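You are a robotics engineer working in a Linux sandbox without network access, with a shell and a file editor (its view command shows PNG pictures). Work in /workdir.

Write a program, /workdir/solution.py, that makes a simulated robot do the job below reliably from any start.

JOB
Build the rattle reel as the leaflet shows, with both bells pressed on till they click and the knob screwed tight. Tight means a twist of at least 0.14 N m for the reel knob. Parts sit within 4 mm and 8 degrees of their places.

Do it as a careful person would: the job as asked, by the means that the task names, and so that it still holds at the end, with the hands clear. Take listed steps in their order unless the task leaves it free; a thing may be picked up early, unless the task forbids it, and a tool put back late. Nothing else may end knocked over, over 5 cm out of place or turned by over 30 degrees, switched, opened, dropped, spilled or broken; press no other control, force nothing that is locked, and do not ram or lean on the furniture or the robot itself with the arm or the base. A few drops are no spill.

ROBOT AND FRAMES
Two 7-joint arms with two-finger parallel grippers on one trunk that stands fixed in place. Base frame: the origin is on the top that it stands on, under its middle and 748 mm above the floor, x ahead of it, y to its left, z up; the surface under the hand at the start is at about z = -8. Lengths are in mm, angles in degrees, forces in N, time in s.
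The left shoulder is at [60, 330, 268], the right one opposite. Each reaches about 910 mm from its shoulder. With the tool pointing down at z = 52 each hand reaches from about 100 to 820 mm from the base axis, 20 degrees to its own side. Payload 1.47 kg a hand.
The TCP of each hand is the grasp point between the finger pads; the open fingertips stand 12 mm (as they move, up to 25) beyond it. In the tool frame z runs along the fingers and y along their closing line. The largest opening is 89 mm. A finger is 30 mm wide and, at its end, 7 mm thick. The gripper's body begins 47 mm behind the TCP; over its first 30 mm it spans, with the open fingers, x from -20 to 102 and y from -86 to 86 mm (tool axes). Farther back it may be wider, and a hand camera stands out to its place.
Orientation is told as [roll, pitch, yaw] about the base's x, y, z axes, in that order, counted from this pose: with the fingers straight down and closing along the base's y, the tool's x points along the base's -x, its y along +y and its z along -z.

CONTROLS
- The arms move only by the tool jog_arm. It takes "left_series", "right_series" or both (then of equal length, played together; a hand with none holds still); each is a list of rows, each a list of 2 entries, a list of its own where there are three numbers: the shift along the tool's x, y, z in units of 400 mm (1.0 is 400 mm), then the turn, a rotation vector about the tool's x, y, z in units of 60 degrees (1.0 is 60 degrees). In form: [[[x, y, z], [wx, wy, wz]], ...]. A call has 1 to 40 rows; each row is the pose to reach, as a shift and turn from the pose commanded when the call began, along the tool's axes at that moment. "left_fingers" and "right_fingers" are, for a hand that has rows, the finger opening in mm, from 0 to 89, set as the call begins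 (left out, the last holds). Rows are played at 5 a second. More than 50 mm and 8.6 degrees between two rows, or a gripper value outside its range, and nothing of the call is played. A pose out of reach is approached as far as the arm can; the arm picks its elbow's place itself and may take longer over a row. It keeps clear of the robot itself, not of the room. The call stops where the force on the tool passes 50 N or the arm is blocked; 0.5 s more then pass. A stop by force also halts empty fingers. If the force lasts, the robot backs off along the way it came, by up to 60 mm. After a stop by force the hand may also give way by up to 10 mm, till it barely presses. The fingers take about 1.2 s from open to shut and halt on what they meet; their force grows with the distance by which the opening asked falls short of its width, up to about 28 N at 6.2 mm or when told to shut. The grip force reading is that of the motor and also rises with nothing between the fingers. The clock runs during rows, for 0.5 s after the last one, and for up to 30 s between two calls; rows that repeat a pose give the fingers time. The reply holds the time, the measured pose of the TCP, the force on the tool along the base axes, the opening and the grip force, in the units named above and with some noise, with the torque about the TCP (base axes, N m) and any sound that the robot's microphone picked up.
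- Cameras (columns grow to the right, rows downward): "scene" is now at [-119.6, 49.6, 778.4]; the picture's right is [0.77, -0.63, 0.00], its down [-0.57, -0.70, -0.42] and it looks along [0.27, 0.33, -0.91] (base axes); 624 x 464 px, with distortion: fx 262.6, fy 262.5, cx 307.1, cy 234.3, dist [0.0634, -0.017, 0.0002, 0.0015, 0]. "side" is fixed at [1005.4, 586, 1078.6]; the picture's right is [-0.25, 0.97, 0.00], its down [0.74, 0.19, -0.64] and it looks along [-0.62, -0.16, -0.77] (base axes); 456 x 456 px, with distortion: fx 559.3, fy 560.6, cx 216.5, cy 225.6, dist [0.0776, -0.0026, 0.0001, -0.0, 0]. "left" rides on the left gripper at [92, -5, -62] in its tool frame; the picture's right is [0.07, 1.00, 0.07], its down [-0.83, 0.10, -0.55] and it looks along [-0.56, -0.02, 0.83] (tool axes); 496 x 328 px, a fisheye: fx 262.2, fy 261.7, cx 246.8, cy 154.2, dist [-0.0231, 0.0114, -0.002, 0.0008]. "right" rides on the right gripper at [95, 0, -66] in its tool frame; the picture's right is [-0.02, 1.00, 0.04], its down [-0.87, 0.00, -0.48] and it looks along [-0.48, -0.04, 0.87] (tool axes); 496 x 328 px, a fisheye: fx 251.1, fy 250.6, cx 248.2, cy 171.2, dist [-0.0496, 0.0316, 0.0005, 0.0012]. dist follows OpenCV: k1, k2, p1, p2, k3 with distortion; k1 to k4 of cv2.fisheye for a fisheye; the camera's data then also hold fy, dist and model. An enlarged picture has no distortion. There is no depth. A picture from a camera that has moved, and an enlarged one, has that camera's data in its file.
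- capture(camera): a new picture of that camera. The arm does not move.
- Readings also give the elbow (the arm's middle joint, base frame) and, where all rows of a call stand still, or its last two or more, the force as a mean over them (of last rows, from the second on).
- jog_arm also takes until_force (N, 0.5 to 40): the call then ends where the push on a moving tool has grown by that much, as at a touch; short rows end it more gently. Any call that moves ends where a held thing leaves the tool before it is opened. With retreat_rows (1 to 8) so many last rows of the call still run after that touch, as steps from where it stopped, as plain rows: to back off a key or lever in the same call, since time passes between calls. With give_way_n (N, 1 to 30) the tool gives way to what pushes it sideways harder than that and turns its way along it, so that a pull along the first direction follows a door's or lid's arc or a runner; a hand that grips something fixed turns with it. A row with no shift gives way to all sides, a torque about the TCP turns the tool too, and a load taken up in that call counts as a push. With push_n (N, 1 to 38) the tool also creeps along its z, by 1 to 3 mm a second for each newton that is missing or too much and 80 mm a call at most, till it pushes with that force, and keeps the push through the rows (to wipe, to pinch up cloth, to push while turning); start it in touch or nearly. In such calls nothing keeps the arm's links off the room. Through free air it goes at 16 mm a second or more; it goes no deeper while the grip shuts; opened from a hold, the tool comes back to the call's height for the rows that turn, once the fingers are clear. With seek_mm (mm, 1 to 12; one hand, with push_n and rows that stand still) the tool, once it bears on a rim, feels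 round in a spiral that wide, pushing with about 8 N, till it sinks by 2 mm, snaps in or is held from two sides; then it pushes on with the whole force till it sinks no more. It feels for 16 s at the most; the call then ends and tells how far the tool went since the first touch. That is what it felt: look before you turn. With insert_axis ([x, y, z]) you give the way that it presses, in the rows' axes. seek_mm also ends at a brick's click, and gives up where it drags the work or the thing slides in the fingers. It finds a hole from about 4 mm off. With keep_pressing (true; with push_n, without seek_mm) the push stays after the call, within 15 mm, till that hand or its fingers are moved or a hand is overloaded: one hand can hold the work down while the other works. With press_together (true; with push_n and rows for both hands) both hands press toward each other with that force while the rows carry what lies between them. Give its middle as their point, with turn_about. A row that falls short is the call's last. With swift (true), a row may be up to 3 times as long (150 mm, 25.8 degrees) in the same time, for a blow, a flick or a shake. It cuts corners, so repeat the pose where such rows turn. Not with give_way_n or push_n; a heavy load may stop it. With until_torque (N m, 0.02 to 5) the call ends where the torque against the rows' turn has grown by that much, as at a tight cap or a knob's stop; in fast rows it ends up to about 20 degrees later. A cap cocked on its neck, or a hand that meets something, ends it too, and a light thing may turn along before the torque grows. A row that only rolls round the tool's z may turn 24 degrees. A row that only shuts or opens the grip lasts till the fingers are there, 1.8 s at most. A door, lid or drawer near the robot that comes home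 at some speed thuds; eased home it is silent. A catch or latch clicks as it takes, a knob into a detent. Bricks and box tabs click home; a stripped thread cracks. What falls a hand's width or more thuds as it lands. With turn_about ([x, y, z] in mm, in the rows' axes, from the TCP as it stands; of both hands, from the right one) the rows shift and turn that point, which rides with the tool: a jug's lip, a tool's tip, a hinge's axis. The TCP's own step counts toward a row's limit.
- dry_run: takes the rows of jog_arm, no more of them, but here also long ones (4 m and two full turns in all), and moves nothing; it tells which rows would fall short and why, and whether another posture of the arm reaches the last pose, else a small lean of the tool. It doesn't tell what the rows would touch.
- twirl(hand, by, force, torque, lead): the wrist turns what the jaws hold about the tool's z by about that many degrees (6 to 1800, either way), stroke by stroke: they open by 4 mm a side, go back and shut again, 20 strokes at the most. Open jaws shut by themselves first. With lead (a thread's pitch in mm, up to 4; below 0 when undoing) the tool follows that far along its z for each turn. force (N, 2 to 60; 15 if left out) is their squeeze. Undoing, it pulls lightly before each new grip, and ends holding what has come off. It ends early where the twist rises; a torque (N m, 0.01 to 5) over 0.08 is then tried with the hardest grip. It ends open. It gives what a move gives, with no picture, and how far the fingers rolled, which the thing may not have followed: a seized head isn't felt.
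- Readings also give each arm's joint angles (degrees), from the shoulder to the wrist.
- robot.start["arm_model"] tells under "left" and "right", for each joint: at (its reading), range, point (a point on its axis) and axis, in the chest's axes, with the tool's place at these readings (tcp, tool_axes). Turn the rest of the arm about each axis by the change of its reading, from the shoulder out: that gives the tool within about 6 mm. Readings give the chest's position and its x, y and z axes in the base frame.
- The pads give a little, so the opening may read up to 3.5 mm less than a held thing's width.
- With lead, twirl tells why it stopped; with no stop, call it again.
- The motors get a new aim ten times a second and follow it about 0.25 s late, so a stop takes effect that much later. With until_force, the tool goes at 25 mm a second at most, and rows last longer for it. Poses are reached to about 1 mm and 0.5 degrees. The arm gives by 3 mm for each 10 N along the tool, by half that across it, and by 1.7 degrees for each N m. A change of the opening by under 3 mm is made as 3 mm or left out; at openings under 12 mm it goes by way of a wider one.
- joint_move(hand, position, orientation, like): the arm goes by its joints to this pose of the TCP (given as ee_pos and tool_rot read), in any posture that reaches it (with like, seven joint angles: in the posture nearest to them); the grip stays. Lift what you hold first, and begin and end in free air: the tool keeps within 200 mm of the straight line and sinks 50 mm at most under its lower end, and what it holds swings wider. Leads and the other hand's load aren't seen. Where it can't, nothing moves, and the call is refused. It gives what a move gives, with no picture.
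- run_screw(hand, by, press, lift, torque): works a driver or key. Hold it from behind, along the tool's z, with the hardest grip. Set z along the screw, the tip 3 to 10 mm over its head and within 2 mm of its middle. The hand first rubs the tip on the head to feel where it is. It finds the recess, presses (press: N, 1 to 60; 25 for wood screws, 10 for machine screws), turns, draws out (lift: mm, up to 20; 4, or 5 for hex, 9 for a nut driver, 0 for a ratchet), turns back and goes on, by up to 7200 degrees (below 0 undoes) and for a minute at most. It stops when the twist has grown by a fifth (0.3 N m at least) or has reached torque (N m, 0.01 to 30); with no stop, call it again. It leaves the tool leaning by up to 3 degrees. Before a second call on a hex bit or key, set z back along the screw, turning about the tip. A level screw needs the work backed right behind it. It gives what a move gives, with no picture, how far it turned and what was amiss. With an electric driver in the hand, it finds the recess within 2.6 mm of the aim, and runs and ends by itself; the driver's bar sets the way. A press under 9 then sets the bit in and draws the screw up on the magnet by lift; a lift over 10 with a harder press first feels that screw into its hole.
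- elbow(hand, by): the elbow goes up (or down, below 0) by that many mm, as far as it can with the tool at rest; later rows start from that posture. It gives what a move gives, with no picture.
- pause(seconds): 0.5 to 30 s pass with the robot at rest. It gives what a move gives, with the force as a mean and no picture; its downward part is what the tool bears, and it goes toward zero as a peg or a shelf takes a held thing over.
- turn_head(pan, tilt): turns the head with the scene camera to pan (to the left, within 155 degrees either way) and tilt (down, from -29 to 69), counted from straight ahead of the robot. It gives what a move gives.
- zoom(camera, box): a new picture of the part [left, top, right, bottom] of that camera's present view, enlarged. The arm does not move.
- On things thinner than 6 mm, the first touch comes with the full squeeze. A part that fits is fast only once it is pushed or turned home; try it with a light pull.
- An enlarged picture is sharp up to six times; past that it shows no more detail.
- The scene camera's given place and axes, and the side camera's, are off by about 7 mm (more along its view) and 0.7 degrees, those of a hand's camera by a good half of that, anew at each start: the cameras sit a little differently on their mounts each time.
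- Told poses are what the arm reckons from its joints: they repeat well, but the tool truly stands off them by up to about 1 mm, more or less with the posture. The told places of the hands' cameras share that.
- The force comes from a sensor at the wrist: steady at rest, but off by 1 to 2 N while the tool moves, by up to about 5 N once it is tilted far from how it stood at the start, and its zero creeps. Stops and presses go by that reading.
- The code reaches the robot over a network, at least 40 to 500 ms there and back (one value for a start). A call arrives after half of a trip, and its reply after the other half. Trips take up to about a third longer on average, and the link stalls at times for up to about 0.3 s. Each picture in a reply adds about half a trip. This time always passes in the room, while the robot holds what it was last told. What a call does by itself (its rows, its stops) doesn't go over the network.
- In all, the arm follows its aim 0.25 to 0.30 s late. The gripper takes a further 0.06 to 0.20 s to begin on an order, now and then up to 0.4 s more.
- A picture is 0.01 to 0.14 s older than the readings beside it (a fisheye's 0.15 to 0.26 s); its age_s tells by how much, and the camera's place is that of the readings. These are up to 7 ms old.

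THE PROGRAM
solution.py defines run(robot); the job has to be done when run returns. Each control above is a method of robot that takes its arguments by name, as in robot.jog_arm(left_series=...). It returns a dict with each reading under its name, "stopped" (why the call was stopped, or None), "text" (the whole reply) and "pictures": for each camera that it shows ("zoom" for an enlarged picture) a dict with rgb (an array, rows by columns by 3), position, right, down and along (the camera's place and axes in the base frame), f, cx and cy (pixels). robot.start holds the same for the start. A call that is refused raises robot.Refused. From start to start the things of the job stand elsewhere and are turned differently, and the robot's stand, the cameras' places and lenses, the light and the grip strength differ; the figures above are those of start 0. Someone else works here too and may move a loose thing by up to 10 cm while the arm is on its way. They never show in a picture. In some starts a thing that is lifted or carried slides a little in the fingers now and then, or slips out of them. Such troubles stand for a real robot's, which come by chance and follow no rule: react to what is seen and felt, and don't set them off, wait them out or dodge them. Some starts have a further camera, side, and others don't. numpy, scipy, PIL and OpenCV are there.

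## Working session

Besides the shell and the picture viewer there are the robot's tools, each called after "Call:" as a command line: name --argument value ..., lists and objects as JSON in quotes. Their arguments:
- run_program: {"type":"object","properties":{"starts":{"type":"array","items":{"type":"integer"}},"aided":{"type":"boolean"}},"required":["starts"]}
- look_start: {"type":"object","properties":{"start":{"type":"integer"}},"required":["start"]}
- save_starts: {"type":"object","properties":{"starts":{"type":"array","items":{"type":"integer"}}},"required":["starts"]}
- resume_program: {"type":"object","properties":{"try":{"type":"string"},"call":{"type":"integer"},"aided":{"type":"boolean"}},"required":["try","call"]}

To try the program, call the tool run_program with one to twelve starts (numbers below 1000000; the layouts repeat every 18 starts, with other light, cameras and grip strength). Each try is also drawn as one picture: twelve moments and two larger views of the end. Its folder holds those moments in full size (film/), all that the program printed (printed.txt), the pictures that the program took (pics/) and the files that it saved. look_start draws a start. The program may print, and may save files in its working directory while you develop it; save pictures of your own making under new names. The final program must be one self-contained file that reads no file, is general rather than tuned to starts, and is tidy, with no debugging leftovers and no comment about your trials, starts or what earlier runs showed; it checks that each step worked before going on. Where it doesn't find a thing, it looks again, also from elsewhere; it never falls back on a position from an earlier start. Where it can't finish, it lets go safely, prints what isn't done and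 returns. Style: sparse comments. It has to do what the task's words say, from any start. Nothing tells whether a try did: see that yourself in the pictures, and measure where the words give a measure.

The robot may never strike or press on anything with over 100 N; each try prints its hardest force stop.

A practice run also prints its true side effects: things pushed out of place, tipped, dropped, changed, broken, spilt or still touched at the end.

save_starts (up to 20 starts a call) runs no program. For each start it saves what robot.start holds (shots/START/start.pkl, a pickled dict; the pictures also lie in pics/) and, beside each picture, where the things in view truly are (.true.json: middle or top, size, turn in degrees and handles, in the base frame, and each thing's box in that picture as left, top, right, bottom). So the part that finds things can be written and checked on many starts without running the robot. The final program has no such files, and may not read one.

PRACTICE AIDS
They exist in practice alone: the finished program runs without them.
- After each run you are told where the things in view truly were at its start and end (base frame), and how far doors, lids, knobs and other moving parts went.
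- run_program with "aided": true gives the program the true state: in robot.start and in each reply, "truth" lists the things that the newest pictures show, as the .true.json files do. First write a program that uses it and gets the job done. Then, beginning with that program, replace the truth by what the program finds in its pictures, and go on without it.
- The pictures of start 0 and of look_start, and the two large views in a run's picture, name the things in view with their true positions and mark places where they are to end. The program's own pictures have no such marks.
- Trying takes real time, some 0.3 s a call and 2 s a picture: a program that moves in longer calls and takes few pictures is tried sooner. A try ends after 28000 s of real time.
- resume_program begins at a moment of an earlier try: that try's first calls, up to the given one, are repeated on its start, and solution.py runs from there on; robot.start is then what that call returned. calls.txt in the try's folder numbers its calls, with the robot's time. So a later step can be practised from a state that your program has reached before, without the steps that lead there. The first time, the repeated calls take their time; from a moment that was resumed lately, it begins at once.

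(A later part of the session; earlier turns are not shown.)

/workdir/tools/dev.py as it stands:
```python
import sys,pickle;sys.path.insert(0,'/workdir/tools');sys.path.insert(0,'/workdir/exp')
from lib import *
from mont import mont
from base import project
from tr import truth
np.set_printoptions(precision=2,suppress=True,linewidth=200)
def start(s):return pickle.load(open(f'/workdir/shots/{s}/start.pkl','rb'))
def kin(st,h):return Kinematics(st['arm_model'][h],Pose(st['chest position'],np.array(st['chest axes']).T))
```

```bash
cd /workdir && cat src/70_sight.py
```

```text
# ---------------------------------------------------------------- keeping track of the parts

TILTS = {PLATE: [0], SPACER: [0, 90], PEGGED: [0], BELL: [94, 0], RUNG: [0, 90], COVER: [0], KNOB: [0]}
CELL = 6

# For calibrating: points of the plate, and views of it (distance, the tool's lean, angles off the tool's axis).
MARKS = np.array([screw[:3] for screw in SCREWS] + [(0, 0, 120)], float)
PLATE_VIEWS = [(370, 20, 0, 25), (300, 0, 32, 15), (300, 10, -32, 15), (250, 0, 0, 25), (300, 45, 0, 40), (300, -15, 0, 15)]


class Sight:
    def __init__(self, rig):
        self.rig, self.room = rig, rig.room
        self.growth, self.scene_error = 0.035, np.zeros(3)
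        self.scouted, self.mirages, self.stands = [], [], []
        self.cells = np.full((MAP_SIZE[1] // CELL, MAP_SIZE[0] // CELL), np.nan)
        rows, columns = np.indices(self.cells.shape) * CELL + CELL / 2
        self.places = np.dstack([columns, -rows]) + MAP_CORNER

    def loose(self, shape):
        return sorted((p for p in self.room.parts if p.shape is shape and not p.fitted), key=lambda p: -p.merit)

    def fitted(self, *shapes):
        return [p for p in self.room.parts if p.fitted and p.shape in (shapes or KIT)]

    @property
    def plate(self):
        return (self.fitted(PLATE) or self.loose(PLATE))[0]

    def survey(self):
        """Looks over the whole table from the head, with the arms out of the way."""
        for hand in self.rig.hands:
            hand.park()
        lens = self.rig.robot.start['pictures']['scene']
        extent = np.tile(lens['rgb'].shape[1::-1], 2)
        views = []
        for box in [(-9, -9, 9, 9)] + [(x, y, x + 0.86, y + 0.64) for x in (-0.82, -0.04) for y in (-0.68, -0.12)]:
            box = np.clip(np.tile([lens['cx'], lens['cy']], 2) + lens['f'] * np.array(box), 0, extent)
            picture = self.rig.call('zoom', camera='scene', box=[int(a) for a in box])['pictures']['zoom']
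            views.append(View(picture, camera_pose(picture) + self.scene_error))
            self.rig.mask(views[-1], 22)
        self.room.leaflets = find_leaflets(views[0], self.room.table) or self.room.leaflets
        self.scan(views)

    def scan(self, views):
        room = self.room
        for view in views:
            for leaflet in room.leaflets:
                for y, z in itertools.product(range(-225, 225, 75), range(-5, 315, 80)):
                    view.cover(leaflet(leaflet_points([y, y + 75], [z, z + 80])))
        above = Overhead(views, room.table)
        shown = [p for p in room.parts if not p.fitted and above.shows(p.pose(p.shape.hull(15))) == 1]
        seen = cv2.resize(above.open, self.cells.shape[::-1], interpolation=cv2.INTER_AREA) > 0.99
        for part in self.fitted():
            above.cover(part.pose(np.vstack([part.shape.hull(8), Z * (part.shape.height + 20)]) * room.size))
        kinds = [(shape, tilt) for shape in KIT if len(self.fitted(shape)) < KIT[shape] for tilt in TILTS[shape]]
        found = above.parts(kinds, room.size, self.growth)
        for new in found:
            new.merit -= 0.15 * sum(self.same(new, mirage, 25) for mirage in self.mirages)
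        found = [next((p for p in room.parts if p.merit == 1 and self.same(p, new, 10)), new) for new in found if new.merit > 0.4]
        room.parts[:] = found + [p for p in room.parts if p.fitted or p not in shown and all(
            norm(room.middle(p) - room.middle(new)) > 30 for new in found)]
        clutter = above.clutter() * cv2.erode(above.open, round_kernel(4))
        self.cells[seen] = cv2.resize(clutter, self.cells.shape[::-1], interpolation=cv2.INTER_AREA)[seen]
        self.index_clutter()

    def same(self, a, b, within):
        return a.shape is b.shape and norm(self.room.middle(a) - self.room.middle(b)) < within

    def index_clutter(self):
        spots = self.places[self.cells > 0.25]
        self.room.clutter = cKDTree(spots) if len(spots) else None

    def viewpoints(self, hand, point, distances, leans, aside=0, inward=25):
        """Costs and postures from which the hand's camera sees the point at these angles off the tool's axis."""
        ray = turn(Y * -inward) @ turn(X * aside) @ Z
        tracks = [[Pose(point - R @ (hand.camera.p + distance * ray), R)] for distance in distances
                  for R in (leaning(yaw, lean) for lean in leans for yaw in range(0, 360, 20))]
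        cost, q = hand.appraise(tracks, hand.opening)
        return cost + np.repeat(np.arange(len(tracks) // 18), 18) / 2 + hand.effort(q), q

    def approach(self, point, distances):
        """Takes the handier camera to look down on the point."""
        options = [(*self.viewpoints(hand, point, distances, (20, 0, 45)), hand) for hand in self.rig.hands]
        for cost, q, hand in sorted(options, key=lambda option: option[0].min()):
            if hand.visit(cost, q) is not None:
                return hand
        raise Trouble('no camera gets there')

    def scout(self, point):
        """Looks over the table round the point from a hand."""
        self.scouted.append(point)
        with contextlib.suppress(Trouble):
            hand = self.approach(self.room.spot(point), (430, 360))
            views = [hand.look(self.room.spot(point) + side * hand.pose.R[:, 1], 235) for side in (-130, 130)]
            for view in views:
                self.rig.mask(view, 12)
            self.scan(views)

    def unexplored(self, point, radius):
        """Whether some of the free table round the point has been in no picture yet."""
        spots = self.places[np.isnan(self.cells) & (norm(self.places - point[:2]) < radius)]
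        return self.free(spots, 25).sum() > 30 and all(norm(point - old) > 120 for old in self.scouted)

    def free(self, spots, spare):
        """Which of these places the robot and the leaflets leave free."""
        P = np.insert(spots, 2, self.room.table + 5, -1)
        return np.min([spots[..., 0] + 30, *self.room.distances(P, self.room.parts)], 0) > spare

    def need(self, shape):
        """The loose parts of this shape; hunts for them all over the table if none is known."""
        tried = []
        while not self.loose(shape):
            if len(tried) == 7:
                raise Trouble(f'no {shape.name} is to be seen')
            centre = np.mean([p.pose.p[:2] for p in self.room.parts] + [[300, 0]], 0)
            hope = (0.1 + np.isnan(self.cells)) * np.exp(-(norm(self.places - centre) / 500) ** 2) * self.free(self.places, 0)
            for place in tried:
                hope *= 1 - np.exp(-(norm(self.places - place) / 200) ** 2)
            tried.append(self.places.reshape(-1, 2)[blur(hope, 60 / CELL).argmax()])
            self.scout(self.room.spot(tried[-1]))
            if len(tried) == 3 and not self.loose(shape):
                self.survey()
        return self.loose(shape)[:KIT[shape] - len(self.fitted(shape))]

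    def dismiss(self, part):
        self.room.parts.remove(part)
        self.mirages.append(part)
        self.scout(part.pose.p)
        raise Trouble(f'the {part.shape.name} is not where it seemed to be')

    def confirm(self, part):
        try:
            hand = self.approach(self.room.middle(part), (230, 320))
        except Trouble:
            self.dismiss(part)
        else:
            self.inspect(hand, part)

    def inspect(self, hand, part):
        """Measures a loose part in a close-up; looks round the place if it isn't there."""
        room, shape = self.room, part.shape
        middle = room.middle(part)
        view = hand.look(middle, max(shape.radius, shape.height / 2) + 26)
        poses = [pose for tilt in TILTS[shape] for pose in shape.rests(tilt, room.spot(middle), room.size)]
        fits = [Fit(shape, view, pose, room.size, FLAT) for _, pose in view.search(shape, poses, room.size, 22, step=0.9)[:4]]
        best = max(fits, key=lambda fit: fit.score)
        if best.score < 0.33 or not looks_like(shape, view, best.pose, room.size):
            self.dismiss(part)
        part.pose, part.merit = best.pose, 1.0
        self.stands.append(part.pose.p)
        room.parts[:] = [p for p in room.parts if p is part or p.fitted or norm(room.middle(p) - room.middle(part)) > 18]

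    def find_plate(self, view, guess, reach, yaws=(0,)):
        room = self.room
        sizes = room.size + self.growth * np.array([-1.3, -0.2, 0.9]) if self.growth else [room.size]
        poses = [guess @ Pose(R=turn(Z * yaw)) for yaw in yaws]
        tries = [(*view.search(PLATE, poses, size, reach, self.on_plate(guess), 2 + reach / 100)[0], size) for size in sizes]
        _, pose, size = max(tries, key=lambda t: t[0])
        for span in (6, 1.5):
            fit = Fit(PLATE, view, pose, size, [5, 5, 8, 1, 1, 3], span, others=self.on_plate(pose))
            pose = fit.pose
        return fit

    def level(self, pose):
        return Pose(self.room.spot(pose.p), turn(Z * pose.yaw))

    def secure_plate(self):
        """Finds the plate from a hand, at first and whenever it has been moved."""
        plate = (self.fitted(PLATE) or self.need(PLATE))[0]
        hand = self.approach(plate.pose(30 * Z), (430, 360))
        view = hand.look(plate.pose(30 * Z), 220)
        fit = self.find_plate(view, plate.pose, 32, range(-6, 7, 3))
        if fit.score < 0.4:
            fit = self.find_plate(view, plate.pose, 120, range(-60, 61, 4))
        if fit.score < 0.4 and len(self.fitted()) < 2:
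            self.dismiss(plate)
        if fit.score < 0.4:
            self.lose_plate()
        if hand.calibrated:
            self.move_plate(self.level(fit.pose))
        else:
            self.calibrate(hand, self.level(fit.pose))

    def calibrate(self, hand, guess):
        """Finds how the hand's camera sits, the kit's size and the table's height, from views of the plate."""
        room, eye, sightings = self.room, hand.camera.p, []
        for distance, lean, aside, inward in PLATE_VIEWS:
            cost, q = self.viewpoints(hand, guess(30 * Z), (distance, distance + 50), (lean, lean / 2 + 10), aside, inward)
            for tool, _ in sightings[-2:]:
                cost += [2 * np.exp(-(angle(hand.arm.pose(a).R[:, 1], tool.R[:, 1]) / 60) ** 2) for a in q]
            if hand.visit(cost, q) is not None:
                view = hand.look(guess(30 * Z), 125)
                fit = self.find_plate(view, guess, 24)
                if fit.score > 0.35:
                    sightings.append((view.tool, (view.tool.inv(fit.pose(MARKS * fit.size)) - eye) / fit.size))
        if len(sightings) < 4:
            self.lose_plate()
        spread = np.array([4, 4, 5, 0.5, 0.5, 0.5, 9, 9, 0.7 + 240 * self.growth, 0.1, 0.1, 3, self.growth])

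        def unpack(x):
            x = x * spread
            return Pose(eye + x[:3], turn(x[3:6])), guess @ Pose(x[6:9], turn(x[9:12])), room.size + x[12]

        def misses(x):
            camera, plate, size = unpack(x)
            return np.r_[np.ravel([(tool @ camera)(rays * size) - plate(MARKS * size) for tool, rays in sightings]) / 0.6, x]

        solution = least_squares(misses, np.zeros(13), loss='soft_l1', f_scale=2)
        if np.percentile(abs(solution.fun), 96) > 4:
            self.lose_plate()
        camera, plate, size = unpack(solution.x)
        if self.growth:
            self.correct(plate.p - self.plate.pose.p)
            room.table, room.size, self.growth = plate.p[2], size, 0.0
        self.stands.append(plate.p)
        hand.mount, hand.calibrated = camera @ Pose(-eye), True
        self.move_plate(plate)

    def correct(self, error):
        """Shifts what the head has seen by the error that it made on the plate."""
        error = error if norm(error[:2]) < 32 else error * Z
        self.scene_error, self.places = error, self.places + error[:2]
        self.room.leaflets = [leaflet + error for leaflet in self.room.leaflets]
        for part in self.room.parts:
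            part.pose += error
        self.index_clutter()

    def on_plate(self, pose):
        """What has been fitted, as it would stand with the plate in this pose."""
        return [(p.shape, pose @ self.plate.pose.inv @ p.pose) for p in self.fitted() if p.shape is not PLATE]

    def move_plate(self, pose):
        plate, change = self.plate, pose @ self.plate.pose.inv
        plate.fitted, plate.merit = True, 1.0
        for part in self.fitted():
            part.pose = change @ part.pose

    def lose_plate(self):
        self.plate.merit = 0.9
        raise Trouble('the plate is not where it was')

    def watch_reel(self, hand):
        """Measures the plate and the turn of the reel on it."""
        room, plate = self.room, self.plate
        view = hand.look(plate.pose(45 * Z), 105)
        if hand.load:
            view.cover((view.tool @ hand.grip)(hand.load.shape.hull(3) * room.size))
        _, pose = view.search(PLATE, [self.level(plate.pose)], room.size, 9, self.on_plate(plate.pose))[0]
        fit = Fit(PLATE, view, pose, room.size, [3, 3, 0.7, 0.2, 0.2, 3], 4, others=self.on_plate(pose))
        if fit.score < 0.35:
            self.lose_plate()
        self.move_plate(fit.pose)
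        if turning := self.fitted(PEGGED, BELL, RUNG, COVER):
            disc = self.fitted(PEGGED)[0].pose
            reel = joined([(p.shape, disc.inv @ p.pose) for p in turning], room.size)
            seat = plate.pose @ Pose(Z * SEAT[PEGGED] * room.size, turn(Z * (disc.yaw - plate.pose.yaw)))
            poses = [seat @ Pose(R=turn(Z * yaw)) for yaw in range(-44, 45, 4)]
            tries = [seat] + [pose for _, pose in view.search(reel, poses, room.size, 0)[:2]]
            fits = [Fit(reel, view, pose, room.size, [0.5, 0.5, 0.3, 0.5, 0.5, 3], others=[(PLATE, plate.pose)]) for pose in tries]
            best = max(fits, key=lambda f: f.score + 0.02 * (f is fits[0]))
            for part in turning:
                part.pose = best.pose @ disc.inv @ part.pose
        return view

    def watch_load(self, hand):
        """Measures how the part sits in the fingers."""
        room, shape = self.room, hand.load.shape
        view = hand.look((hand.pose @ hand.grip)(shape.middle), max(shape.radius, shape.height / 2) + 12)
        return view, Fit(shape, view, view.tool @ hand.grip, room.size, [3, 0.5, 3, 0.7, 6, 2], 3, axes=view.tool.R)

    def is_seated(self, hand, part):
        view = self.watch_reel(hand)
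        others = [(p.shape, p.pose) for p in self.fitted() if p is not part]
        fit = Fit(part.shape, view, part.pose, self.room.size, [0.4, 0.4, 4, 1, 1, 1], 3, others=others)
        return fit.score > 0.1 and fit.pose.p[2] - part.pose.p[2] < 4
```

```bash
cd /workdir && cat src/80_job.py
```

```text
# ---------------------------------------------------------------- planning a move

FINGER_HALF, GAPE = 15.3, 9

# Holds on an upright part: the tool's lean, the height on the part's axis of the fingertips' edge, and the
# axis's place along that edge. A leaning tool lets the axle pass the palm.
HOLDS = {SPACER: [(38, 3.6, -12), (0, 2, 0)], PEGGED: [(38, 16, -11), (0, 15, 0)], BELL: [(0, 9, 0)],
         RUNG: [(0, 28, 0)], COVER: [(0, 12, 0)], KNOB: [(0, 7, 0)]}

# The height at which a part first meets what it goes onto, and how far back and up the hand stays to see that.
ENTRY = {SPACER: 126.3, PEGGED: 126.3, BELL: 48, RUNG: 52, COVER: 126.3, KNOB: 126.3}
STAND_OFF = {SPACER: (50, 25), PEGGED: (110, 30), BELL: (0, 15), RUNG: (0, 15), COVER: (70, 90), KNOB: (10, 40)}


class Plan:
    """Which hand takes which part, and how. With `places` the part is to be laid at one of them, else fitted."""

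    def __init__(self, cost=np.inf, hand=None, part=None, hold=None, posture=None):
        self.cost, self.hand, self.part, self.hold, self.posture, self.places = cost, hand, part, hold, posture, None


def cheapest(plans):
    return min(plans, key=lambda plan: plan.cost, default=Plan())


class Planner:
    def __init__(self, sight):
        self.sight, self.room = sight, sight.room

    def tip(self, shape):
        return finger_tip(WIDTH[shape] * self.room.size)

    def raised(self, tool, shape):
        """The tool, lifted if need be so that the fingertips clear the table or the disc."""
        floor = self.room.table + 0.7 + 10 * (shape in (PEGGED, COVER))
        return tool + Z * max(0, floor - min(tool([x, 0, self.tip(shape)])[2] for x in (-FINGER_HALF, FINGER_HALF)))

    def fit_holds(self, part):
        """Tool poses in the frame of an upright part."""
        return [Pose(Z * height * self.room.size - R @ [across, 0, self.tip(part.shape)], R)
                for lean, height, across in HOLDS[part.shape] for R in (leaning(yaw, lean) for yaw in range(0, 360, 15))]

    def stand_holds(self, part):
        """Holds on a lying part that lean one way, so that the part stands once they lean the other way."""
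        holds, point = [], part.pose(Z * self.room.size * WAIST[part.shape])
        for lean in part.pose.tilt * np.array([0.6, 0.53, 0.68, -0.32, -0.38, -0.45]):
            across = np.sign(lean) * min(10, (point[2] - self.room.table - 1) / abs(np.sin(np.radians(lean))) - FINGER_HALF)
            R = leaning(heading(part.pose.axis) + 180 * (lean > 0), lean)
            holds.append(part.pose.inv @ Pose(point - R @ [across, 0, self.tip(part.shape)], R))
        return holds

    def shunt_holds(self, part):
        """Holds that will do for shifting the part as it lies."""
        point = part.pose(Z * self.room.size * WAIST[part.shape])
        yaws = range(0, 360, 20) if part.pose.tilt < 45 else heading(part.pose.axis) + np.arange(0, 360, 90)
        return [part.pose.inv @ self.raised(Pose(point - R[:, 2] * (self.tip(part.shape) - 8), R), part.shape)
                for R in (leaning(yaw, lean) for lean in (0, 28, -25) for yaw in yaws)]

    def seats(self, shape):
        """The free places for a part of this shape, each in every way round that fits."""
        size, sight = self.room.size, self.sight
        base = sight.plate.pose
        if shape in (BELL, RUNG, COVER):
            base = sight.fitted(PEGGED)[0].pose @ Pose(-Z * SEAT[PEGGED] * size)
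        places = [base @ Pose(np.array([x, y, SEAT[shape]]) * size) for x, y in {BELL: STUDS, RUNG: PEGS}.get(shape, [(0, 0)])]
        if shape is COVER:
            places = [sight.plate.pose @ Pose(Z * SEAT[COVER] * size)]
        return [Pose(place.p, turn(Z * (base.yaw + yaw))) for place in places for yaw in range(0, 360, shape.period or 15)
                if all(norm(place.p - part.pose.p) > 10 for part in sight.fitted(shape))]

    def bare_spots(self, part, count):
        """Roomy places near the part and the middle, between things that are known to stand on the table."""
        room, sight = self.room, self.sight
        bare = cv2.distanceTransform(np.uint8(sight.cells < 0.25), cv2.DIST_L2, 3).clip(0, 99) * CELL
        spots = np.insert(sight.places, 2, room.table + 5, -1)[::3, ::3].reshape(-1, 3)
        gap = np.min([bare[::3, ::3].ravel(), *room.distances(spots, [part])], 0) - max(part.shape.radius, 30)
        worth = np.minimum(gap, 70) - norm(spots - part.pose.p) / 12 - norm(spots - [330, 0, 0]) / 6
        corners = room.feet + sight.stands + [leaflet([x, 0, 0]) for leaflet in room.leaflets[:1] for x in (-150, 150)]
        worth[(gap < 10) | (Delaunay(np.array(corners)[:, :2]).find_simplex(spots[:, :2]) < 0)], chosen = -np.inf, []
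        while len(chosen) < count and worth.max() > -np.inf:
            chosen.append(room.spot(spots[worth.argmax()]))
            worth[norm(spots - chosen[-1]) < 90] = -np.inf
        return [room.spot(room.middle(part))] + chosen

    def pick_track(self, part, hold):
        tool = part.pose @ hold
        return [tool + 75 * Z, tool + 35 * Z, tool]

    def lay_track(self, shape, place, hold):
        tool = self.raised(place @ hold, shape)
        return [tool + 75 * Z, tool + 35 * Z, tool]

    def fit_track(self, shape, seat, hold):
        """Where the tool looks from, where it stands over the seat, and where it lets go."""
        tool, top = seat @ hold, self.sight.plate.pose(Z * PLATE.height * self.room.size)
        over = tool + Z * (top[2] - seat.p[2])
        back, up = STAND_OFF[shape]
        if shape in (SPACER, PEGGED) and hold.axis[2] < -0.95:
            tool += Z * max(0, top[2] - tool.p[2] - 44)
        return [over + (up * Z - back * compass(tool.yaw)), over + 10 * Z, tool]

    def rate_places(self, hand, part, places, holds, track):
        """Costs and first postures, by hold and place."""
        tracks = [track(part.shape, place, hold) for hold in holds for place in places]
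        keys = np.array([np.r_[t[0].p, t[-1].p, 50 * t[0].R.ravel()] for t in tracks]).round()
        _, first, again = np.unique(keys + 0.0, axis=0, return_index=True, return_inverse=True)
        cost, q = hand.appraise([tracks[i] for i in first], self.room.width(part.shape, holds[0]) + GAPE, skip=[part])
        fall = [t[-1].p[2] - (place @ hold).p[2] for t, (hold, place) in zip(tracks, itertools.product(holds, places))]
        again = again.reshape(len(holds), -1)
        return cost[again] + 0.2 * np.reshape(fall, again.shape), q[again]

    def plan(self, part, holds, places, track, extra=0):
        plans, widths = [], [self.room.width(part.shape, hold) for hold in holds]
        for hand, width in itertools.product(self.sight.rig.hands, set(widths)):
            alike = [hold for hold, w in zip(holds, widths) if w == width]
            cost, q = hand.appraise([self.pick_track(part, hold) for hold in alike], width + GAPE)
            usable = np.flatnonzero(cost < np.inf)
            if len(usable):
                then, ends = self.rate_places(hand, part, places, [alike[i] for i in usable], track)
                cost[usable] += hand.effort(q[usable]) + (then + extra + hand.effort(ends, q[usable, None])).min(1)
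                best = cost.argmin()
                plans.append(Plan(cost[best] + 2 * (width != widths[0]), hand, part, alike[best], q[best]))
        return cheapest(plans)

    def plan_fit(self, part):
        return self.plan(part, self.fit_holds(part), self.seats(part.shape), self.fit_track)

    def plan_stand(self, part):
        spot = self.room.spot(self.room.middle(part))
        return self.plan(part, self.stand_holds(part), every_way(Pose(spot)), self.lay_track)

    def plan_move(self, part, holds, tilt):
        """Lays the part at this tilt where the next move comes easy."""
        lies, places, outlook = part.pose, [], []
        for spot in self.bare_spots(part, 4):
            for part.pose in part.shape.rests(tilt, spot, self.room.size)[::3] if tilt else [Pose(spot)]:
                ways = [part.pose] if tilt else every_way(part.pose)
                places += ways
                outlook += [(self.plan_stand(part).cost + 6) if tilt else self.plan_fit(part).cost] * len(ways)
        part.pose = lies
        plan = self.plan(part, holds, places, self.lay_track, np.add(outlook, 4))
        plan.places = dict(zip(places, outlook))
        return plan


def every_way(pose):
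    return [pose @ Pose(R=turn(Z * yaw)) for yaw in range(0, 360, 20)]


# ---------------------------------------------------------------- the job

EASY = 11
PITCH, TIGHT = 1.25, 0.22


class Job:
    def __init__(self, robot):
        self.rig = Rig(robot)
        self.room, self.sight = self.rig.room, Sight(self.rig)
        self.planner = Planner(self.sight)
        self.clear = {hand: 400 for hand in self.rig.hands}

    def rise(self, hand):
        """Goes straight up to where the hand last was clear of things."""
        if hand in self.clear:
            hand.shift(Z * max(0, self.clear.pop(hand) - hand.aim.p[2]), 30)

    def pick(self, plan):
        hand, part = plan.hand, plan.part
        planned = part.pose @ plan.hold
        hand.travel(plan.posture)
        hand.fingers(self.room.width(part.shape, plan.hold) + GAPE)
        self.sight.inspect(hand, part)
        if part.pose.tilt < 45:
            turns = [part.pose @ Pose(R=turn(Z * yaw)) for yaw in range(0, 360, part.shape.period or 1)]
            part.pose = min(turns, key=lambda pose: abs(wrap((pose @ plan.hold).yaw - planned.yaw)))
        high, _, tool = self.planner.pick_track(part, plan.hold)
        if norm(rotvec(tool.R @ planned.R.T)) > 12 or hand.appraise([[tool]], hand.opening)[0][0] == np.inf:
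            raise Trouble(f'the {part.shape.name} lies otherwise than it seemed')
        self.clear[hand] = high.p[2]
        hand.line(tool + Z * (part.pose(part.shape.hull())[:, 2].max() - tool([0, 0, 25])[2] + 20))
        if not hand.line(tool + 3 * Z, 5, until_force=5):
            raise Trouble(f'the fingers met something at the {part.shape.name}')
        hand.settle(tool, 0.5)
        hand.fingers(0)
        hand.load, hand.grip = part, hand.pose.inv @ part.pose
        hand.grip += -Y * hand.grip(Z * WAIST[part.shape])[1]
        hand.check_load()
        self.sight.watch_load(hand)
        self.rise(hand)

    def carry(self, hand, places, track, extra=0):
        """Takes the load toward the handiest place; returns which."""
        (cost,), (q,) = self.planner.rate_places(hand, hand.load, places, [hand.grip.inv], track)
        best = hand.visit(cost + hand.effort(q) + np.minimum(extra, 50), q)
        if best is None:
            raise NoWay(f'the {hand.load.shape.name} cannot be brought there')
        self.clear[hand] = hand.pose.p[2]
        return best

    def release(self, hand, part, place):
        hand.load, part.pose = None, place
        hand.fingers(hand.opening + GAPE)

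    def lay(self, hand, places):
        part = hand.load
        place = list(places)[self.carry(hand, list(places), self.planner.lay_track, list(places.values()))]
        self.sight.watch_load(hand)
        tool = self.planner.lay_track(part.shape, place, hand.grip.inv)[-1]
        hand.line(tool + 9 * Z)
        hand.line(tool + -1.5 * Z, 1.5, until_force=4)
        self.release(hand, part, place)
        self.rise(hand)

    def fit(self, hand):
        part, shape, sight, planner = hand.load, hand.load.shape, self.sight, self.planner
        which, clicks = self.carry(hand, planner.seats(shape), planner.fit_track), self.rig.clicks
        for _ in range(3):
            sight.watch_load(hand)
            sight.watch_reel(hand)
            seat = planner.seats(shape)[which]
            look, over, tool = planner.fit_track(shape, seat, hand.grip.inv)
            entry = seat @ hand.grip.inv + Z * ((ENTRY[shape] - SEAT[shape]) * self.room.size + 3)
            hand.line(over)
            hand.line(entry + 6 * Z)
            if hand.line(entry, 3, until_force=5):
                hand.settle(entry)
            if self.start_thread(hand) if shape is KNOB else self.slide(hand, tool):
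                break
            hand.shift(Z * (over.p[2] - hand.aim.p[2]))
            hand.line(look)
        else:
            raise Trouble(f'the {shape.name} does not go on')
        if shape is COVER:
            seat = self.true_up(hand, seat)
        done = shape is not KNOB or self.screw(hand)
        self.release(hand, part, seat)
        if shape is BELL:
            done = self.press(hand, seat, clicks)
        hand.shift(Z * (over.p[2] - hand.aim.p[2]))
        hand.line(look)
        part.fitted = True
        if not (sight.is_seated(hand, part) and done):
            print('NOT SEATED', shape.name, done)

    def slide(self, hand, tool):
        """Lowers the load to its seat, feeling for the hole where it catches; tells whether it got there."""
        def left():
            return hand.pose.p[2] - tool.p[2]

        for depth, step, short in ((8, 2, -1), (200, 6, 14), (16, 2, -1)):
            by = min(depth, left() - short)
            if by > 1.5 and left() > 2.5 and not hand.shift(-Z * by, step, until_force=6) and left() > 3:
                stuck = left()
                hand.jog([hand.aim] * 2, push_n=8, seek_mm=3, insert_axis=(-Z @ hand.aim.R).tolist())
                if left() > stuck - 2:
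                    break
        return left() < 3.5

    def press(self, hand, seat, clicks):
        """Presses on a bell with the shut fingertips till it clicks."""
        top = seat(Z * (BELL.height * self.room.size + finger_tip(0)))
        hand.shift(Z * (top[2] + 9 - hand.aim.p[2]))
        hand.fingers(0)
        spot = hand.pose.p
        hand.shift(-11 * Z, 2, until_force=4)
        while self.rig.clicks == clicks and hand.push < 42 and hand.pose.p[2] > top[2] - 8:
            if not hand.shift(hand.bear(45, spot)):
                break
        for _ in range(int(hand.push / 6)):
            hand.shift(hand.bear(0, spot))
        return self.rig.clicks > clicks

    def true_up(self, hand, seat):
        """Turns the reel by its cover so that the rungs stand square to the plate."""
        sight = self.sight
        R = turn(Z * wrap(sight.plate.pose.yaw - seat.yaw, 90))
        hand.line(hand.aim.turned(R, (hand.aim @ hand.grip).p))
        for part in sight.fitted(PEGGED, BELL, RUNG):
            part.pose = part.pose.turned(R, seat.p)
        return seat.turned(R, seat.p)

    def roll(self, hand, degrees, step, shift=0, **options):
        """Turns the tool clockwise about the knob's axis."""
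        axis, rows = (hand.aim @ hand.grip).p, int(abs(degrees) / step) + 1
        return hand.jog([hand.aim.turned(turn(-Z * degrees * k / rows), axis) + shift * min(1, k / min(rows, 3))
                         - Z * PITCH * max(0, degrees) * k / rows / 360 for k in [*range(1, rows + 1), rows]], **options)

    def stroke(self, hand, push):
        """Turns the knob as far as the wrist goes, bearing on it so that the plate stays; tells whether it ran free."""
        spot = hand.pose.p
        while (spare := hand.arm.high[6] - 15 - hand.joints[6]) > 20:
            if not self.roll(hand, min(spare, 75), 9, hand.bear(push, spot) * Z, until_torque=0.12):
                return False
        return True

    def start_thread(self, hand):
        """Sets the knob on the axle and turns it; a light pull tells whether the thread has caught."""
        if hand.shift(-9 * Z, 1.5, until_force=4) and hand.push < 2:
            return False
        self.stroke(hand, 5)
        return True

    def screw(self, hand):
        hand.load, idle = None, 0.0
        for _ in range(14):
            hand.shift(hand.bear(0, hand.pose.p))
            hand.fingers(hand.opening + GAPE + 2)
            idle = hand.read('torque')[2]
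            while (spare := hand.joints[6] - hand.arm.low[6] - 20) > 20:
                self.roll(hand, -min(spare, 170), 22)
            hand.fingers(0)
            for _ in range(2):
                hand.shift(hand.bear(8, hand.pose.p))
            if not self.stroke(hand, 8):
                for _ in range(12):
                    if hand.read('torque')[2] - idle > TIGHT:
                        return True
                    self.roll(hand, 3, 2, hand.bear(9, hand.pose.p))
        return False

    def choose(self, shape):
        """The next move for a part of this shape, or None if it had to look first."""
        sight, planner = self.sight, self.planner
        parts = sight.need(shape)
        upright = [p for p in parts if p.pose.tilt < 45]
        plan = cheapest(planner.plan_fit(p) for p in upright if p.merit == 1 or p.merit > 0.62 and shape is not BELL)
        if plan.cost > EASY:
            for part in parts:
                if part.merit < 1:
                    return sight.confirm(part)
            plan = cheapest([plan] + [planner.plan_move(p, planner.stand_holds(p), 0) for p in parts if p not in upright])
        if plan.cost > EASY * (1 + bool(plan.places)):
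            plan = cheapest([plan] + [planner.plan_move(p, planner.shunt_holds(p), round(p.pose.tilt)) for p in parts])
        if plan.cost == np.inf:
            raise Trouble(f'no hand gets at the {shape.name}')
        return plan

    def advance(self, shape):
        """One look or one move toward fitting the next part of this shape."""
        sight = self.sight
        if not sight.fitted(PLATE) or sight.plate.merit < 1:
            sight.secure_plate()
        elif sight.unexplored(sight.plate.pose.p, 200):
            sight.scout(sight.plate.pose.p)
        elif plan := self.choose(shape):
            if sight.unexplored(plan.part.pose.p, 180 if plan.places else 110):
                sight.scout(plan.part.pose.p)
            elif not plan.hand.calibrated:
                sight.calibrate(plan.hand, sight.level(sight.plate.pose))
            else:
                self.pick(plan)
                self.lay(plan.hand, plan.places) if plan.places else self.fit(plan.hand)

    def free_hands(self):
        """Gets both hands clear of things and puts down what they hold."""
        for hand in self.rig.hands:
            if hand.shut and not hand.load:
                hand.fingers(min(89, hand.opening + 10))
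            self.rise(hand)
            if part := hand.load:
                spots = self.planner.bare_spots(part, 4)
                self.lay(hand, {place: i for i, spot in enumerate(spots) for place in every_way(Pose(spot))} | {part.pose: 9})

    def missing(self):
        return [shape for shape in SEAT if len(self.sight.fitted(shape)) < KIT[shape]]

    def build(self):
        setbacks = 0
        self.free_hands()
        self.sight.survey()
        for _ in range(90):
            if not self.missing() or setbacks > 12:
                break
            try:
                self.free_hands()
                self.advance(self.missing()[0])
            except Trouble as trouble:
                print(f'Setback: {trouble}')
                setbacks += 1
        self.free_hands()
        for hand in self.rig.hands:
            hand.park()
```

```bash
cd /workdir && cat src/30_vision.py src/40_finding.py; cat tools/f.sh tools/ed.py tools/vw.py
```

```text
# ---------------------------------------------------------------- fitting shapes to pictures

OPPONENT = np.array([[0.33, 0.33, 0.33], [1.0, -1.0, 0.0], [0.4, 0.4, -0.8]], np.float32)


def sample(image, uv):
    flat = np.clip(uv.reshape(-1, 2), -9, 9999).astype(np.float32)
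    padded = np.vstack([flat, np.zeros((1024 - len(flat) % 1024, 2), np.float32)]).reshape(-1, 1024, 2)
    out = cv2.remap(image, padded, None, cv2.INTER_LINEAR)
    return out.reshape((-1,) + image.shape[2:])[:len(flat)].reshape(uv.shape[:-1] + image.shape[2:])


def blur(image, sigma):
    return cv2.GaussianBlur(image, (0, 0), sigma)


class View:
    """A pinhole picture; `open` marks the pixels that the robot doesn't cover."""

    def __init__(self, picture, camera, tool=None):
        self.rgb = np.asarray(picture['rgb'], np.float32)
        self.camera, self.tool = camera, tool
        self.f, self.centre = picture['f'], np.array([picture['cx'], picture['cy']])
        self.colour = blur(self.rgb @ OPPONENT.T, 0.8)
        self.open = np.zeros(self.rgb.shape[:2], np.float32)
        self.open[3:-3, 3:-3] = 1
        self.grains = {}

    def project(self, P):
        q = self.camera.inv(P)
        return q[..., :2] / np.maximum(q[..., 2:], 1) * self.f + self.centre

    def pixels_per_mm(self, point):
        return self.f / max(self.camera.inv(point)[2], 1)

    def paint(self, mask, corners, value):
        if self.camera.inv(corners)[:, 2].min() > 10:
            cv2.fillConvexPoly(mask, cv2.convexHull(np.int32(self.project(corners).round())), value)

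    def cover(self, corners):
        self.paint(self.open, corners, 0)

    def shows(self, points):
        return (sample(self.open, self.project(points)) > 0.99).mean()

    def patches(self, image, shape, pose, size):
        """The image's pixels within the shape's outline, and those round it."""
        marks = np.zeros(self.open.shape, np.uint8)
        for spare, mark in ((14, 2), (5, 0), (-2, 1)):
            self.paint(marks, pose(shape.hull(spare) * size), mark)
        x, y, w, h = cv2.boundingRect(marks)
        window = np.s_[y:y + h, x:x + w]
        return [image[window][(marks[window] == mark) & (self.open[window] > 0)] for mark in (1, 2)]

    def grain(self, sigma):
        """Edge strength (0 to 1) times the cosine and sine of twice the edge's direction."""
        if sigma not in self.grains:
            colour = blur(self.colour, sigma / 2)
            gx, gy = (cv2.Sobel(colour, -1, *d) * sigma / 8 / np.sqrt(colour[..., :1] + 15) for d in ((1, 0), (0, 1)))
            xx, yy, xy = (gx * gx).sum(2), (gy * gy).sum(2), (gx * gy).sum(2)
            self.grains[sigma] = blur(np.dstack([xx - yy, 2 * xy]) * (self.open / (xx + yy + 0.3 ** 2))[..., None], sigma / 2)
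        return self.grains[sigma]

    def search(self, shape, poses, size, reach, others=(), step=1.5):
        """Slides the shape in each pose up to `reach` mm over the table; (score, pose) pairs, the best first."""
        shifts = grid(reach, step)
        grain = self.grain(max(1, round(step * self.pixels_per_mm(poses[0].p) * 0.8)))
        found = []
        for pose in poses:
            P, _, n = self.outline(shape, pose, size, 0.5, others)
            wanted = np.c_[n[:, 0] ** 2 - n[:, 1] ** 2, 2 * n[:, 0] * n[:, 1]]
            score = np.einsum('spk,pk->s', sample(grain, self.project(pose(P * size) + shifts[:, None])), wanted)
            found.append((score.max() / (len(P) + 5), pose + shifts[score.argmax()]))
        return sorted(found, key=lambda f: -f[0])

    def outline(self, shape, pose, size, density=1.0, others=()):
        """Edge points in the shape's frame, their pixels and their normals in the picture."""
        P, T = shape.edges(pose.inv(self.camera.p) / size, density)
        for other, at in others:
            shown = ~other.hides(at.inv(pose(P * size)) / size, at.inv(self.camera.p) / size)
            P, T = P[shown], T[shown]
        uv = self.project(pose(P * size))
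        along = unit(self.project(pose((P + 0.1 * T) * size)) - uv)
        return P, uv, along[:, ::-1] * [1, -1]

    def match(self, shape, pose, size, reach, others=()):
        """For each edge point the likeliest edge of the picture within `reach` pixels, and its weight."""
        P, uv, n = self.outline(shape, pose, size, others=others)
        keep = sample(self.open, uv) > 0.99
        P, uv, n = P[keep], uv[keep], n[keep]
        offsets = np.arange(-np.ceil(reach) - 2, np.ceil(reach) + 2.1, 0.5)
        across = uv[:, None] + n[:, None] * offsets[:, None]
        side = (n[:, ::-1] * [1, -1])[:, None]
        strips = [sample(self.colour, across + k * side) for k in (-1.5, 0, 1.5)]
        mean = sum(strips) / 3
        slope = norm(mean[:, 2:] - mean[:, :-2])
        skew = norm(strips[2] - strips[0])[:, 2:-2] / 3
        left, mid, right = slope[:, :-2], slope[:, 1:-1], slope[:, 2:]
        peak = (mid >= left) & (mid > right) & (skew < 0.55 * mid) & (sample(self.open, across[:, 2:-2]) > 0.99)
        contrast = mid / np.sqrt(mean[:, 2:-2, 0] + 15)
        strength = peak * contrast ** 2 / (contrast ** 2 + 0.3 ** 2)
        where = offsets[2:-2] + 0.25 * (right - left) / np.maximum(2 * mid - left - right, 1e-6) * peak
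        best = np.arange(len(P)), (strength * np.exp(-1.2 * (where / reach) ** 2)).argmax(1)
        return P, uv + n * where[best][:, None], n, strength[best]


class Fit:
    """Moves a shape onto its edges. `slack` is how far it may shift (mm) and turn (degrees) along `axes`."""

    def __init__(self, shape, view, pose, size, slack, reach=2.0, axes=np.eye(3), others=(), growth=0.0):
        slack = np.r_[slack, growth]
        middle = pose(shape.middle * size)

        def moved(x):
            x = x * slack
            return pose.turned(turn(axes @ x[3:6]), middle) + axes @ x[:3], size + x[6]

        def misses(x):
            at, grown = moved(x)
            return ((view.project(at(P * grown)) - uv) * normals).sum(1)

        x = np.zeros(7)
        scale = view.pixels_per_mm(middle)
        last = max(2.0, 0.5 * scale)
        for span in np.geomspace(max(1.25 * last, reach * scale), last, 5):
            P, uv, normals, strength = view.match(shape, *moved(x), span, others)
            r = misses(x)
            J = np.stack([(misses(x + 1e-3 * e) - r) / 1e-3 for e in np.eye(7)], 1)
            for _ in range(4):
                w = strength / (1 + (r / (0.35 * span)) ** 2) ** 2 / (0.6 * span) ** 2
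                step = -np.linalg.solve(J.T @ (J * w[:, None]) + np.eye(7), J.T @ (w * r) + x)
                x, r = x + step, r + J @ step
        self.shape, self.points, (self.pose, self.size) = shape, P, moved(x)
        self.support = strength * np.exp(-(r / (0.75 * last)) ** 2)
        self.score = self.support.sum() / (len(r) + 10)


# ---------------------------------------------------------------- finding things on the table

MAP_CORNER, MAP_SIZE = np.array([-100, 900]), (900, 1800)
FLAT = [3, 3, 0, 0, 0, 8]


def round_kernel(radius):
    return cv2.getStructuringElement(cv2.MORPH_ELLIPSE, (2 * radius + 1,) * 2)


def peaks(image, apart, least, most):
    rows, columns = np.nonzero((image > least) & (image == cv2.dilate(image, np.ones((apart, apart)))))
    return np.c_[columns, rows][np.argsort(-image[rows, columns])[:most]]


def looks_like(shape, view, pose, size):
    """Whether the colours within the shape's outline, and those round it, suit it."""
    paint, ground = view.patches(view.rgb, shape, pose, size)
    if min(len(paint), len(ground)) < 20:
        return False
    (r, g, b), (wood, *_) = np.median(paint, 0) + 8, np.median(ground, 0) + 8
    if shape in (SPACER, KNOB):
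        return r < 0.65 * wood and 0.85 * g < r < 1.7 * g and b > 0.5 * r
    if shape is RUNG:
        return r < 0.7 * wood and g > 0.8 * r and g * g > 1.15 * r * b
    if shape is BELL:
        return r > g > 1.8 * b and np.ptp(np.percentile(np.log(paint[:, 1] + 20), [8, 92])) > 0.3
    if shape is PEGGED:
        return r > 1.35 * g
    return shape is PLATE or 0.9 * g < r < 1.65 * g and g > 1.25 * b


def paleness(rgb):
    rgb = cv2.medianBlur(np.uint8(rgb), 5) + np.float32(10)
    return rgb[..., 2] / rgb[..., :2].max(2)


def leaflet_points(across, up):
    """Points of a leaflet's face, given from the middle of its foot; it leans back by 30 degrees."""
    across, up = (a.ravel() for a in np.meshgrid(across, up))
    return np.c_[across, 0.5 * up, 0.866 * up]


def find_leaflets(view, table):
    """The poses of the standing leaflets: printed, colourless faces with table in front of them."""
    pale, blue = paleness(view.rgb), cv2.medianBlur(view.rgb[..., 2], 5) + 10
    wood = view.project(grid(150, 20) + 300 * X)
    paper = np.minimum((pale - np.median(sample(pale, wood)) - 0.1) / 0.1, (pale - 0.55) / 0.1)
    paper = np.minimum(paper, (blue / np.percentile(blue, 88) - 0.5) / 0.1).clip(-1, 1) * view.open
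    face = leaflet_points(np.linspace(-195, 195, 9), np.linspace(12, 280, 6))
    rim = np.vstack([leaflet_points(np.linspace(-195, 195, 12), [-16]), leaflet_points([-228, 228], np.linspace(12, 280, 6))])
    points = np.vstack([face, rim])
    weights = np.r_[np.where(face[:, 2] < 20, 2.0, 1.0), [-1.5] * len(rim)]
    weights /= abs(weights).sum()
    shifts = np.mgrid[0:1000:25, -1000:1001:25, 0:1].reshape(3, -1).T + table * Z
    leaflets = []
    for _ in range(2):
        best = (0, Pose())
        coarse = (5, [leaflets[0].yaw] if leaflets else range(-200, 21, 8), shifts)
        for sigma, yaws, moves in [coarse] + [(1 + k, np.arange(-5, 6) * k, grid(30 * k, 5 * k)) for k in (1.2, 0.4)]:
            soft, begin, tries = blur(paper, sigma), best[1], []
            for yaw in yaws:
                pose = begin @ Pose(R=turn(Z * yaw))
                score = sample(soft, view.project(pose(points) + moves[:, None])) @ weights
                tries.append((score.max(), pose + moves[score.argmax()]))
            best = max(tries, key=lambda t: t[0])
        if best[0] > 0.2:
            leaflets.append(best[1])
            view.paint(paper, best[1](leaflet_points([-260, 260], [-40, 350])), -1)
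    return leaflets


class Overhead(View):
    """Pictures from one place, redrawn as if taken straight down, at a pixel to each mm of the table."""

    def __init__(self, views, table):
        eye = views[0].camera.p
        self.table, camera = table, Pose(eye, np.diag([1, -1, -1]))
        lens = dict(f=eye[2] - table, cx=eye[0] - MAP_CORNER[0], cy=MAP_CORNER[1] - eye[1])
        rays = camera.R @ np.array([[1, 0, -lens['cx']], [0, 1, -lens['cy']], [0, 0, lens['f']]])
        rgb, shown = np.zeros(MAP_SIZE[::-1] + (3,), np.float32), np.zeros(MAP_SIZE[::-1], np.float32)
        columns, rows = np.meshgrid(*map(np.arange, MAP_SIZE), sparse=True)
        for v in views:
            H = np.array([[v.f, 0, v.centre[0]], [0, v.f, v.centre[1]], [0, 0, 1]]) @ v.camera.R.T @ rays
            frame = blur(np.pad(np.ones_like(v.open[8:-8, 8:-8]), 8), 3)
            part, share, free = (cv2.warpPerspective(a, H, MAP_SIZE, flags=cv2.INTER_LINEAR | cv2.WARP_INVERSE_MAP)
                                 for a in (v.rgb, frame, v.open))
            share *= H[2, 0] * columns + H[2, 1] * rows + H[2, 2] > 0
            rgb += share[..., None] * (part - rgb)
            shown += share * (free - shown)
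        super().__init__(dict(lens, rgb=rgb), camera)
        self.open *= shown > 0.8
        tone = np.log(cv2.medianBlur(np.uint8(rgb), 5) + np.float32(25))
        self.busy = cv2.morphologyEx(tone, cv2.MORPH_GRADIENT, round_kernel(2)).max(2)

    def spot(self, uv, height=0.0):
        """The place on the table under what shows at this pixel from this height."""
        ray = self.camera.R @ np.r_[uv - self.centre, self.f]
        return self.camera.p + ray * (1 - height / self.f) - height * Z

    def rings(self, radius, height, most):
        radius *= self.f / (self.f - height)
        x, y = np.meshgrid(*[np.arange(-int(radius) - 6, int(radius) + 7)] * 2)
        band = np.exp(-((np.hypot(x, y) - radius) / (1 + 0.03 * radius)) ** 2 + 2j * np.arctan2(y, x))
        band /= abs(band).sum()
        score = sum(cv2.filter2D(self.grain(2)[..., i], -1, k) for i, k in enumerate((band.real, band.imag)))
        return peaks(score, 41, 0.25, most)

    def specks(self):
        """Small dark or glinting things with calm table round them."""
        tone = np.log(cv2.pyrDown(self.rgb[..., :2]) + 25)
        free = cv2.pyrDown(self.open)
        dark = cv2.morphologyEx(tone, cv2.MORPH_BLACKHAT, round_kernel(12)).max(2) * free
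        ring = np.float32(round_kernel(22) - np.pad(round_kernel(15), 7))
        unrest, seen = (cv2.filter2D(a, -1, ring) for a in (cv2.pyrDown(np.float32(self.busy > 0.15)) * free, free))
        score = blur(dark, 3) * (free > 0.99) * (blur(cv2.pyrDown(self.busy), 5) > 0.1)
        return [2 * uv for uv in peaks(score, 17, 0.18, 300) if unrest[uv[1], uv[0]] < 0.3 * seen[uv[1], uv[0]]]

    def merit(self, fit):
        """A bell mirrors the table, so less of its outline shows; it is told by its glints on a calm ground."""
        doubt = 0.1 * (1 - self.shows(fit.pose(fit.shape.hull() * fit.size)))
        if fit.shape is not BELL:
            return fit.score - doubt - 0.11 * (fit.pose.tilt > 45)
        within, around = (np.r_[busy, 0.1] for busy in self.patches(self.busy, BELL, fit.pose, fit.size))
        return 0.42 + 0.3 * fit.score - doubt + 0.12 * np.log((np.median(within) + 0.01) / (np.percentile(around, 88) + 0.01))

    def identify(self, kinds, uv, size, growth):
        """The best fit among these (shape, tilt) for the thing at this pixel, if there is any."""
        fits = []
        for shape, tilt in kinds:
            spot = self.spot(uv, 10 if tilt or shape in (PEGGED, COVER) else shape.middle[2])
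            sizes = size + growth * np.array([-1, 0, 1]) if growth and shape.period else [size]
            tries = [(*self.search(shape, shape.rests(tilt, spot, s), s, 4.5 if shape.period else 4 + shape.height / 4)[0], s)
                     for s in sizes]
            score, pose, grown = max(tries, key=lambda t: t[0])
            if score > 0.2 and looks_like(shape, self, pose, grown):
                fits.append(Fit(shape, self, pose, grown, FLAT, growth=growth / 2))
        return max(fits, key=self.merit, default=None)

    def parts(self, kinds, size, growth):
        """All things of these kinds. Each is covered once it is found."""
        found = []
        for shapes, clues in (([PLATE], lambda: self.rings(20 * size, 17, 6)), ([PEGGED, COVER], lambda: self.rings(53.5 * size, 10, 6)),
                              ([SPACER, KNOB, RUNG, BELL], self.specks)):
            wanted = [kind for kind in kinds if kind[0] in shapes]
            for uv in clues() if wanted else ():
                if self.open[uv[1], uv[0]] and (fit := self.identify(wanted, uv, size, growth)) and self.merit(fit) > 0.52:
                    found.append(Part(fit.shape, fit.pose, min(self.merit(fit), 0.9)))
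                    self.cover(fit.pose(np.vstack([fit.shape.hull(4), Z * (fit.shape.height + 8)]) * fit.size))
        return found

    def clutter(self):
        """Sharp edges of things that haven't the colour of wood."""
        pale = paleness(self.rgb)
        calm = (self.busy < 0.1) & (self.open > 0)
        wood = np.percentile(pale[calm], 35) if calm.any() else 0.4
        return (self.busy > 0.4) & (pale > max(wood + 0.15, 0.55))


#!/bin/bash
sed 's/\.0\b//g; s/\([0-9]\)\.\([] ]\)/\1\2/g; s/, /,/g; s/  */ /g; s/\[ /[/g; s/ \]/]/g; s/jog_arm //; s/stopped in row//; s/ hand):/)/; s/ y0 t0//g; s/ yaw -\?0 tilt 0//' | cut -c1-${1:-200}
def sub(f,a,b):
    f=path(f);s=open(f).read();assert s.count(a)==1,(f,a,s.count(a));open(f,'w').write(s.replace(a,b))
def between(f,a,b,new):
    f=path(f);s=open(f).read();i=s.index(a);j=s.index(b,i) if b else len(s);open(f,'w').write(s[:i]+new+s[j:])
def path(f):
    import glob
    return glob.glob(f'/workdir/src/{f}_*.py')[0] if isinstance(f,int) else '/workdir/'+f
import sys;sys.path.insert(0,'/workdir/tools')
from dev import *
import glob
def load(r):
    V=pickle.load(open(glob.glob(f'/workdir/runs/{r}/views.pkl')[-1],'rb'))
    for d in V:
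        if d['rgb'].ndim<3:d['rgb']=cv2.imdecode(d['rgb'],1);d['open']=cv2.imdecode(d['open'],0)>0
    return V
def toview(d):
    v=View(dict(rgb=d['rgb'],f=d['f'],cx=d['c'][0],cy=d['c'][1]),Pose(*d['cam']),d['tool'] and Pose(*d['tool']));v.open=np.float32(d['open']);return v
def draw(d,tag=''):
    im=np.uint8(d['rgb']*(.6+.4*d['open'][...,None]))[:,:,::-1].copy();best={}
    for m in d['marks']:
        if m[0] not in best or m[3]>best[m[0]][3]:best[m[0]]=m
    for m in best.values():
        for uv,w in zip(m[1],m[2]):cv2.circle(im,np.int32(uv.round()),1,(255,255,0) if w>.4 else(255,0,255),-1)
    cv2.putText(im,tag+' '+' '.join(f'{m[0][:4]} {m[3]:.2f}' for m in best.values()),(3,18),0,.6,(255,255,255),2);return im
if __name__=='__main__':
    # vw.py cols width run:idx,idx run:idx ...
    ims=[]
    for a in sys.argv[3:]:
        r,ii=a.split(':');V=load(r)
        ims+=[draw(V[i],f"{r.split('start')[-1]}:{i}") for i in eval('['+ii+']')]
    mont(ims,'/tmp/a.png',int(sys.argv[1]),int(sys.argv[2]))
```

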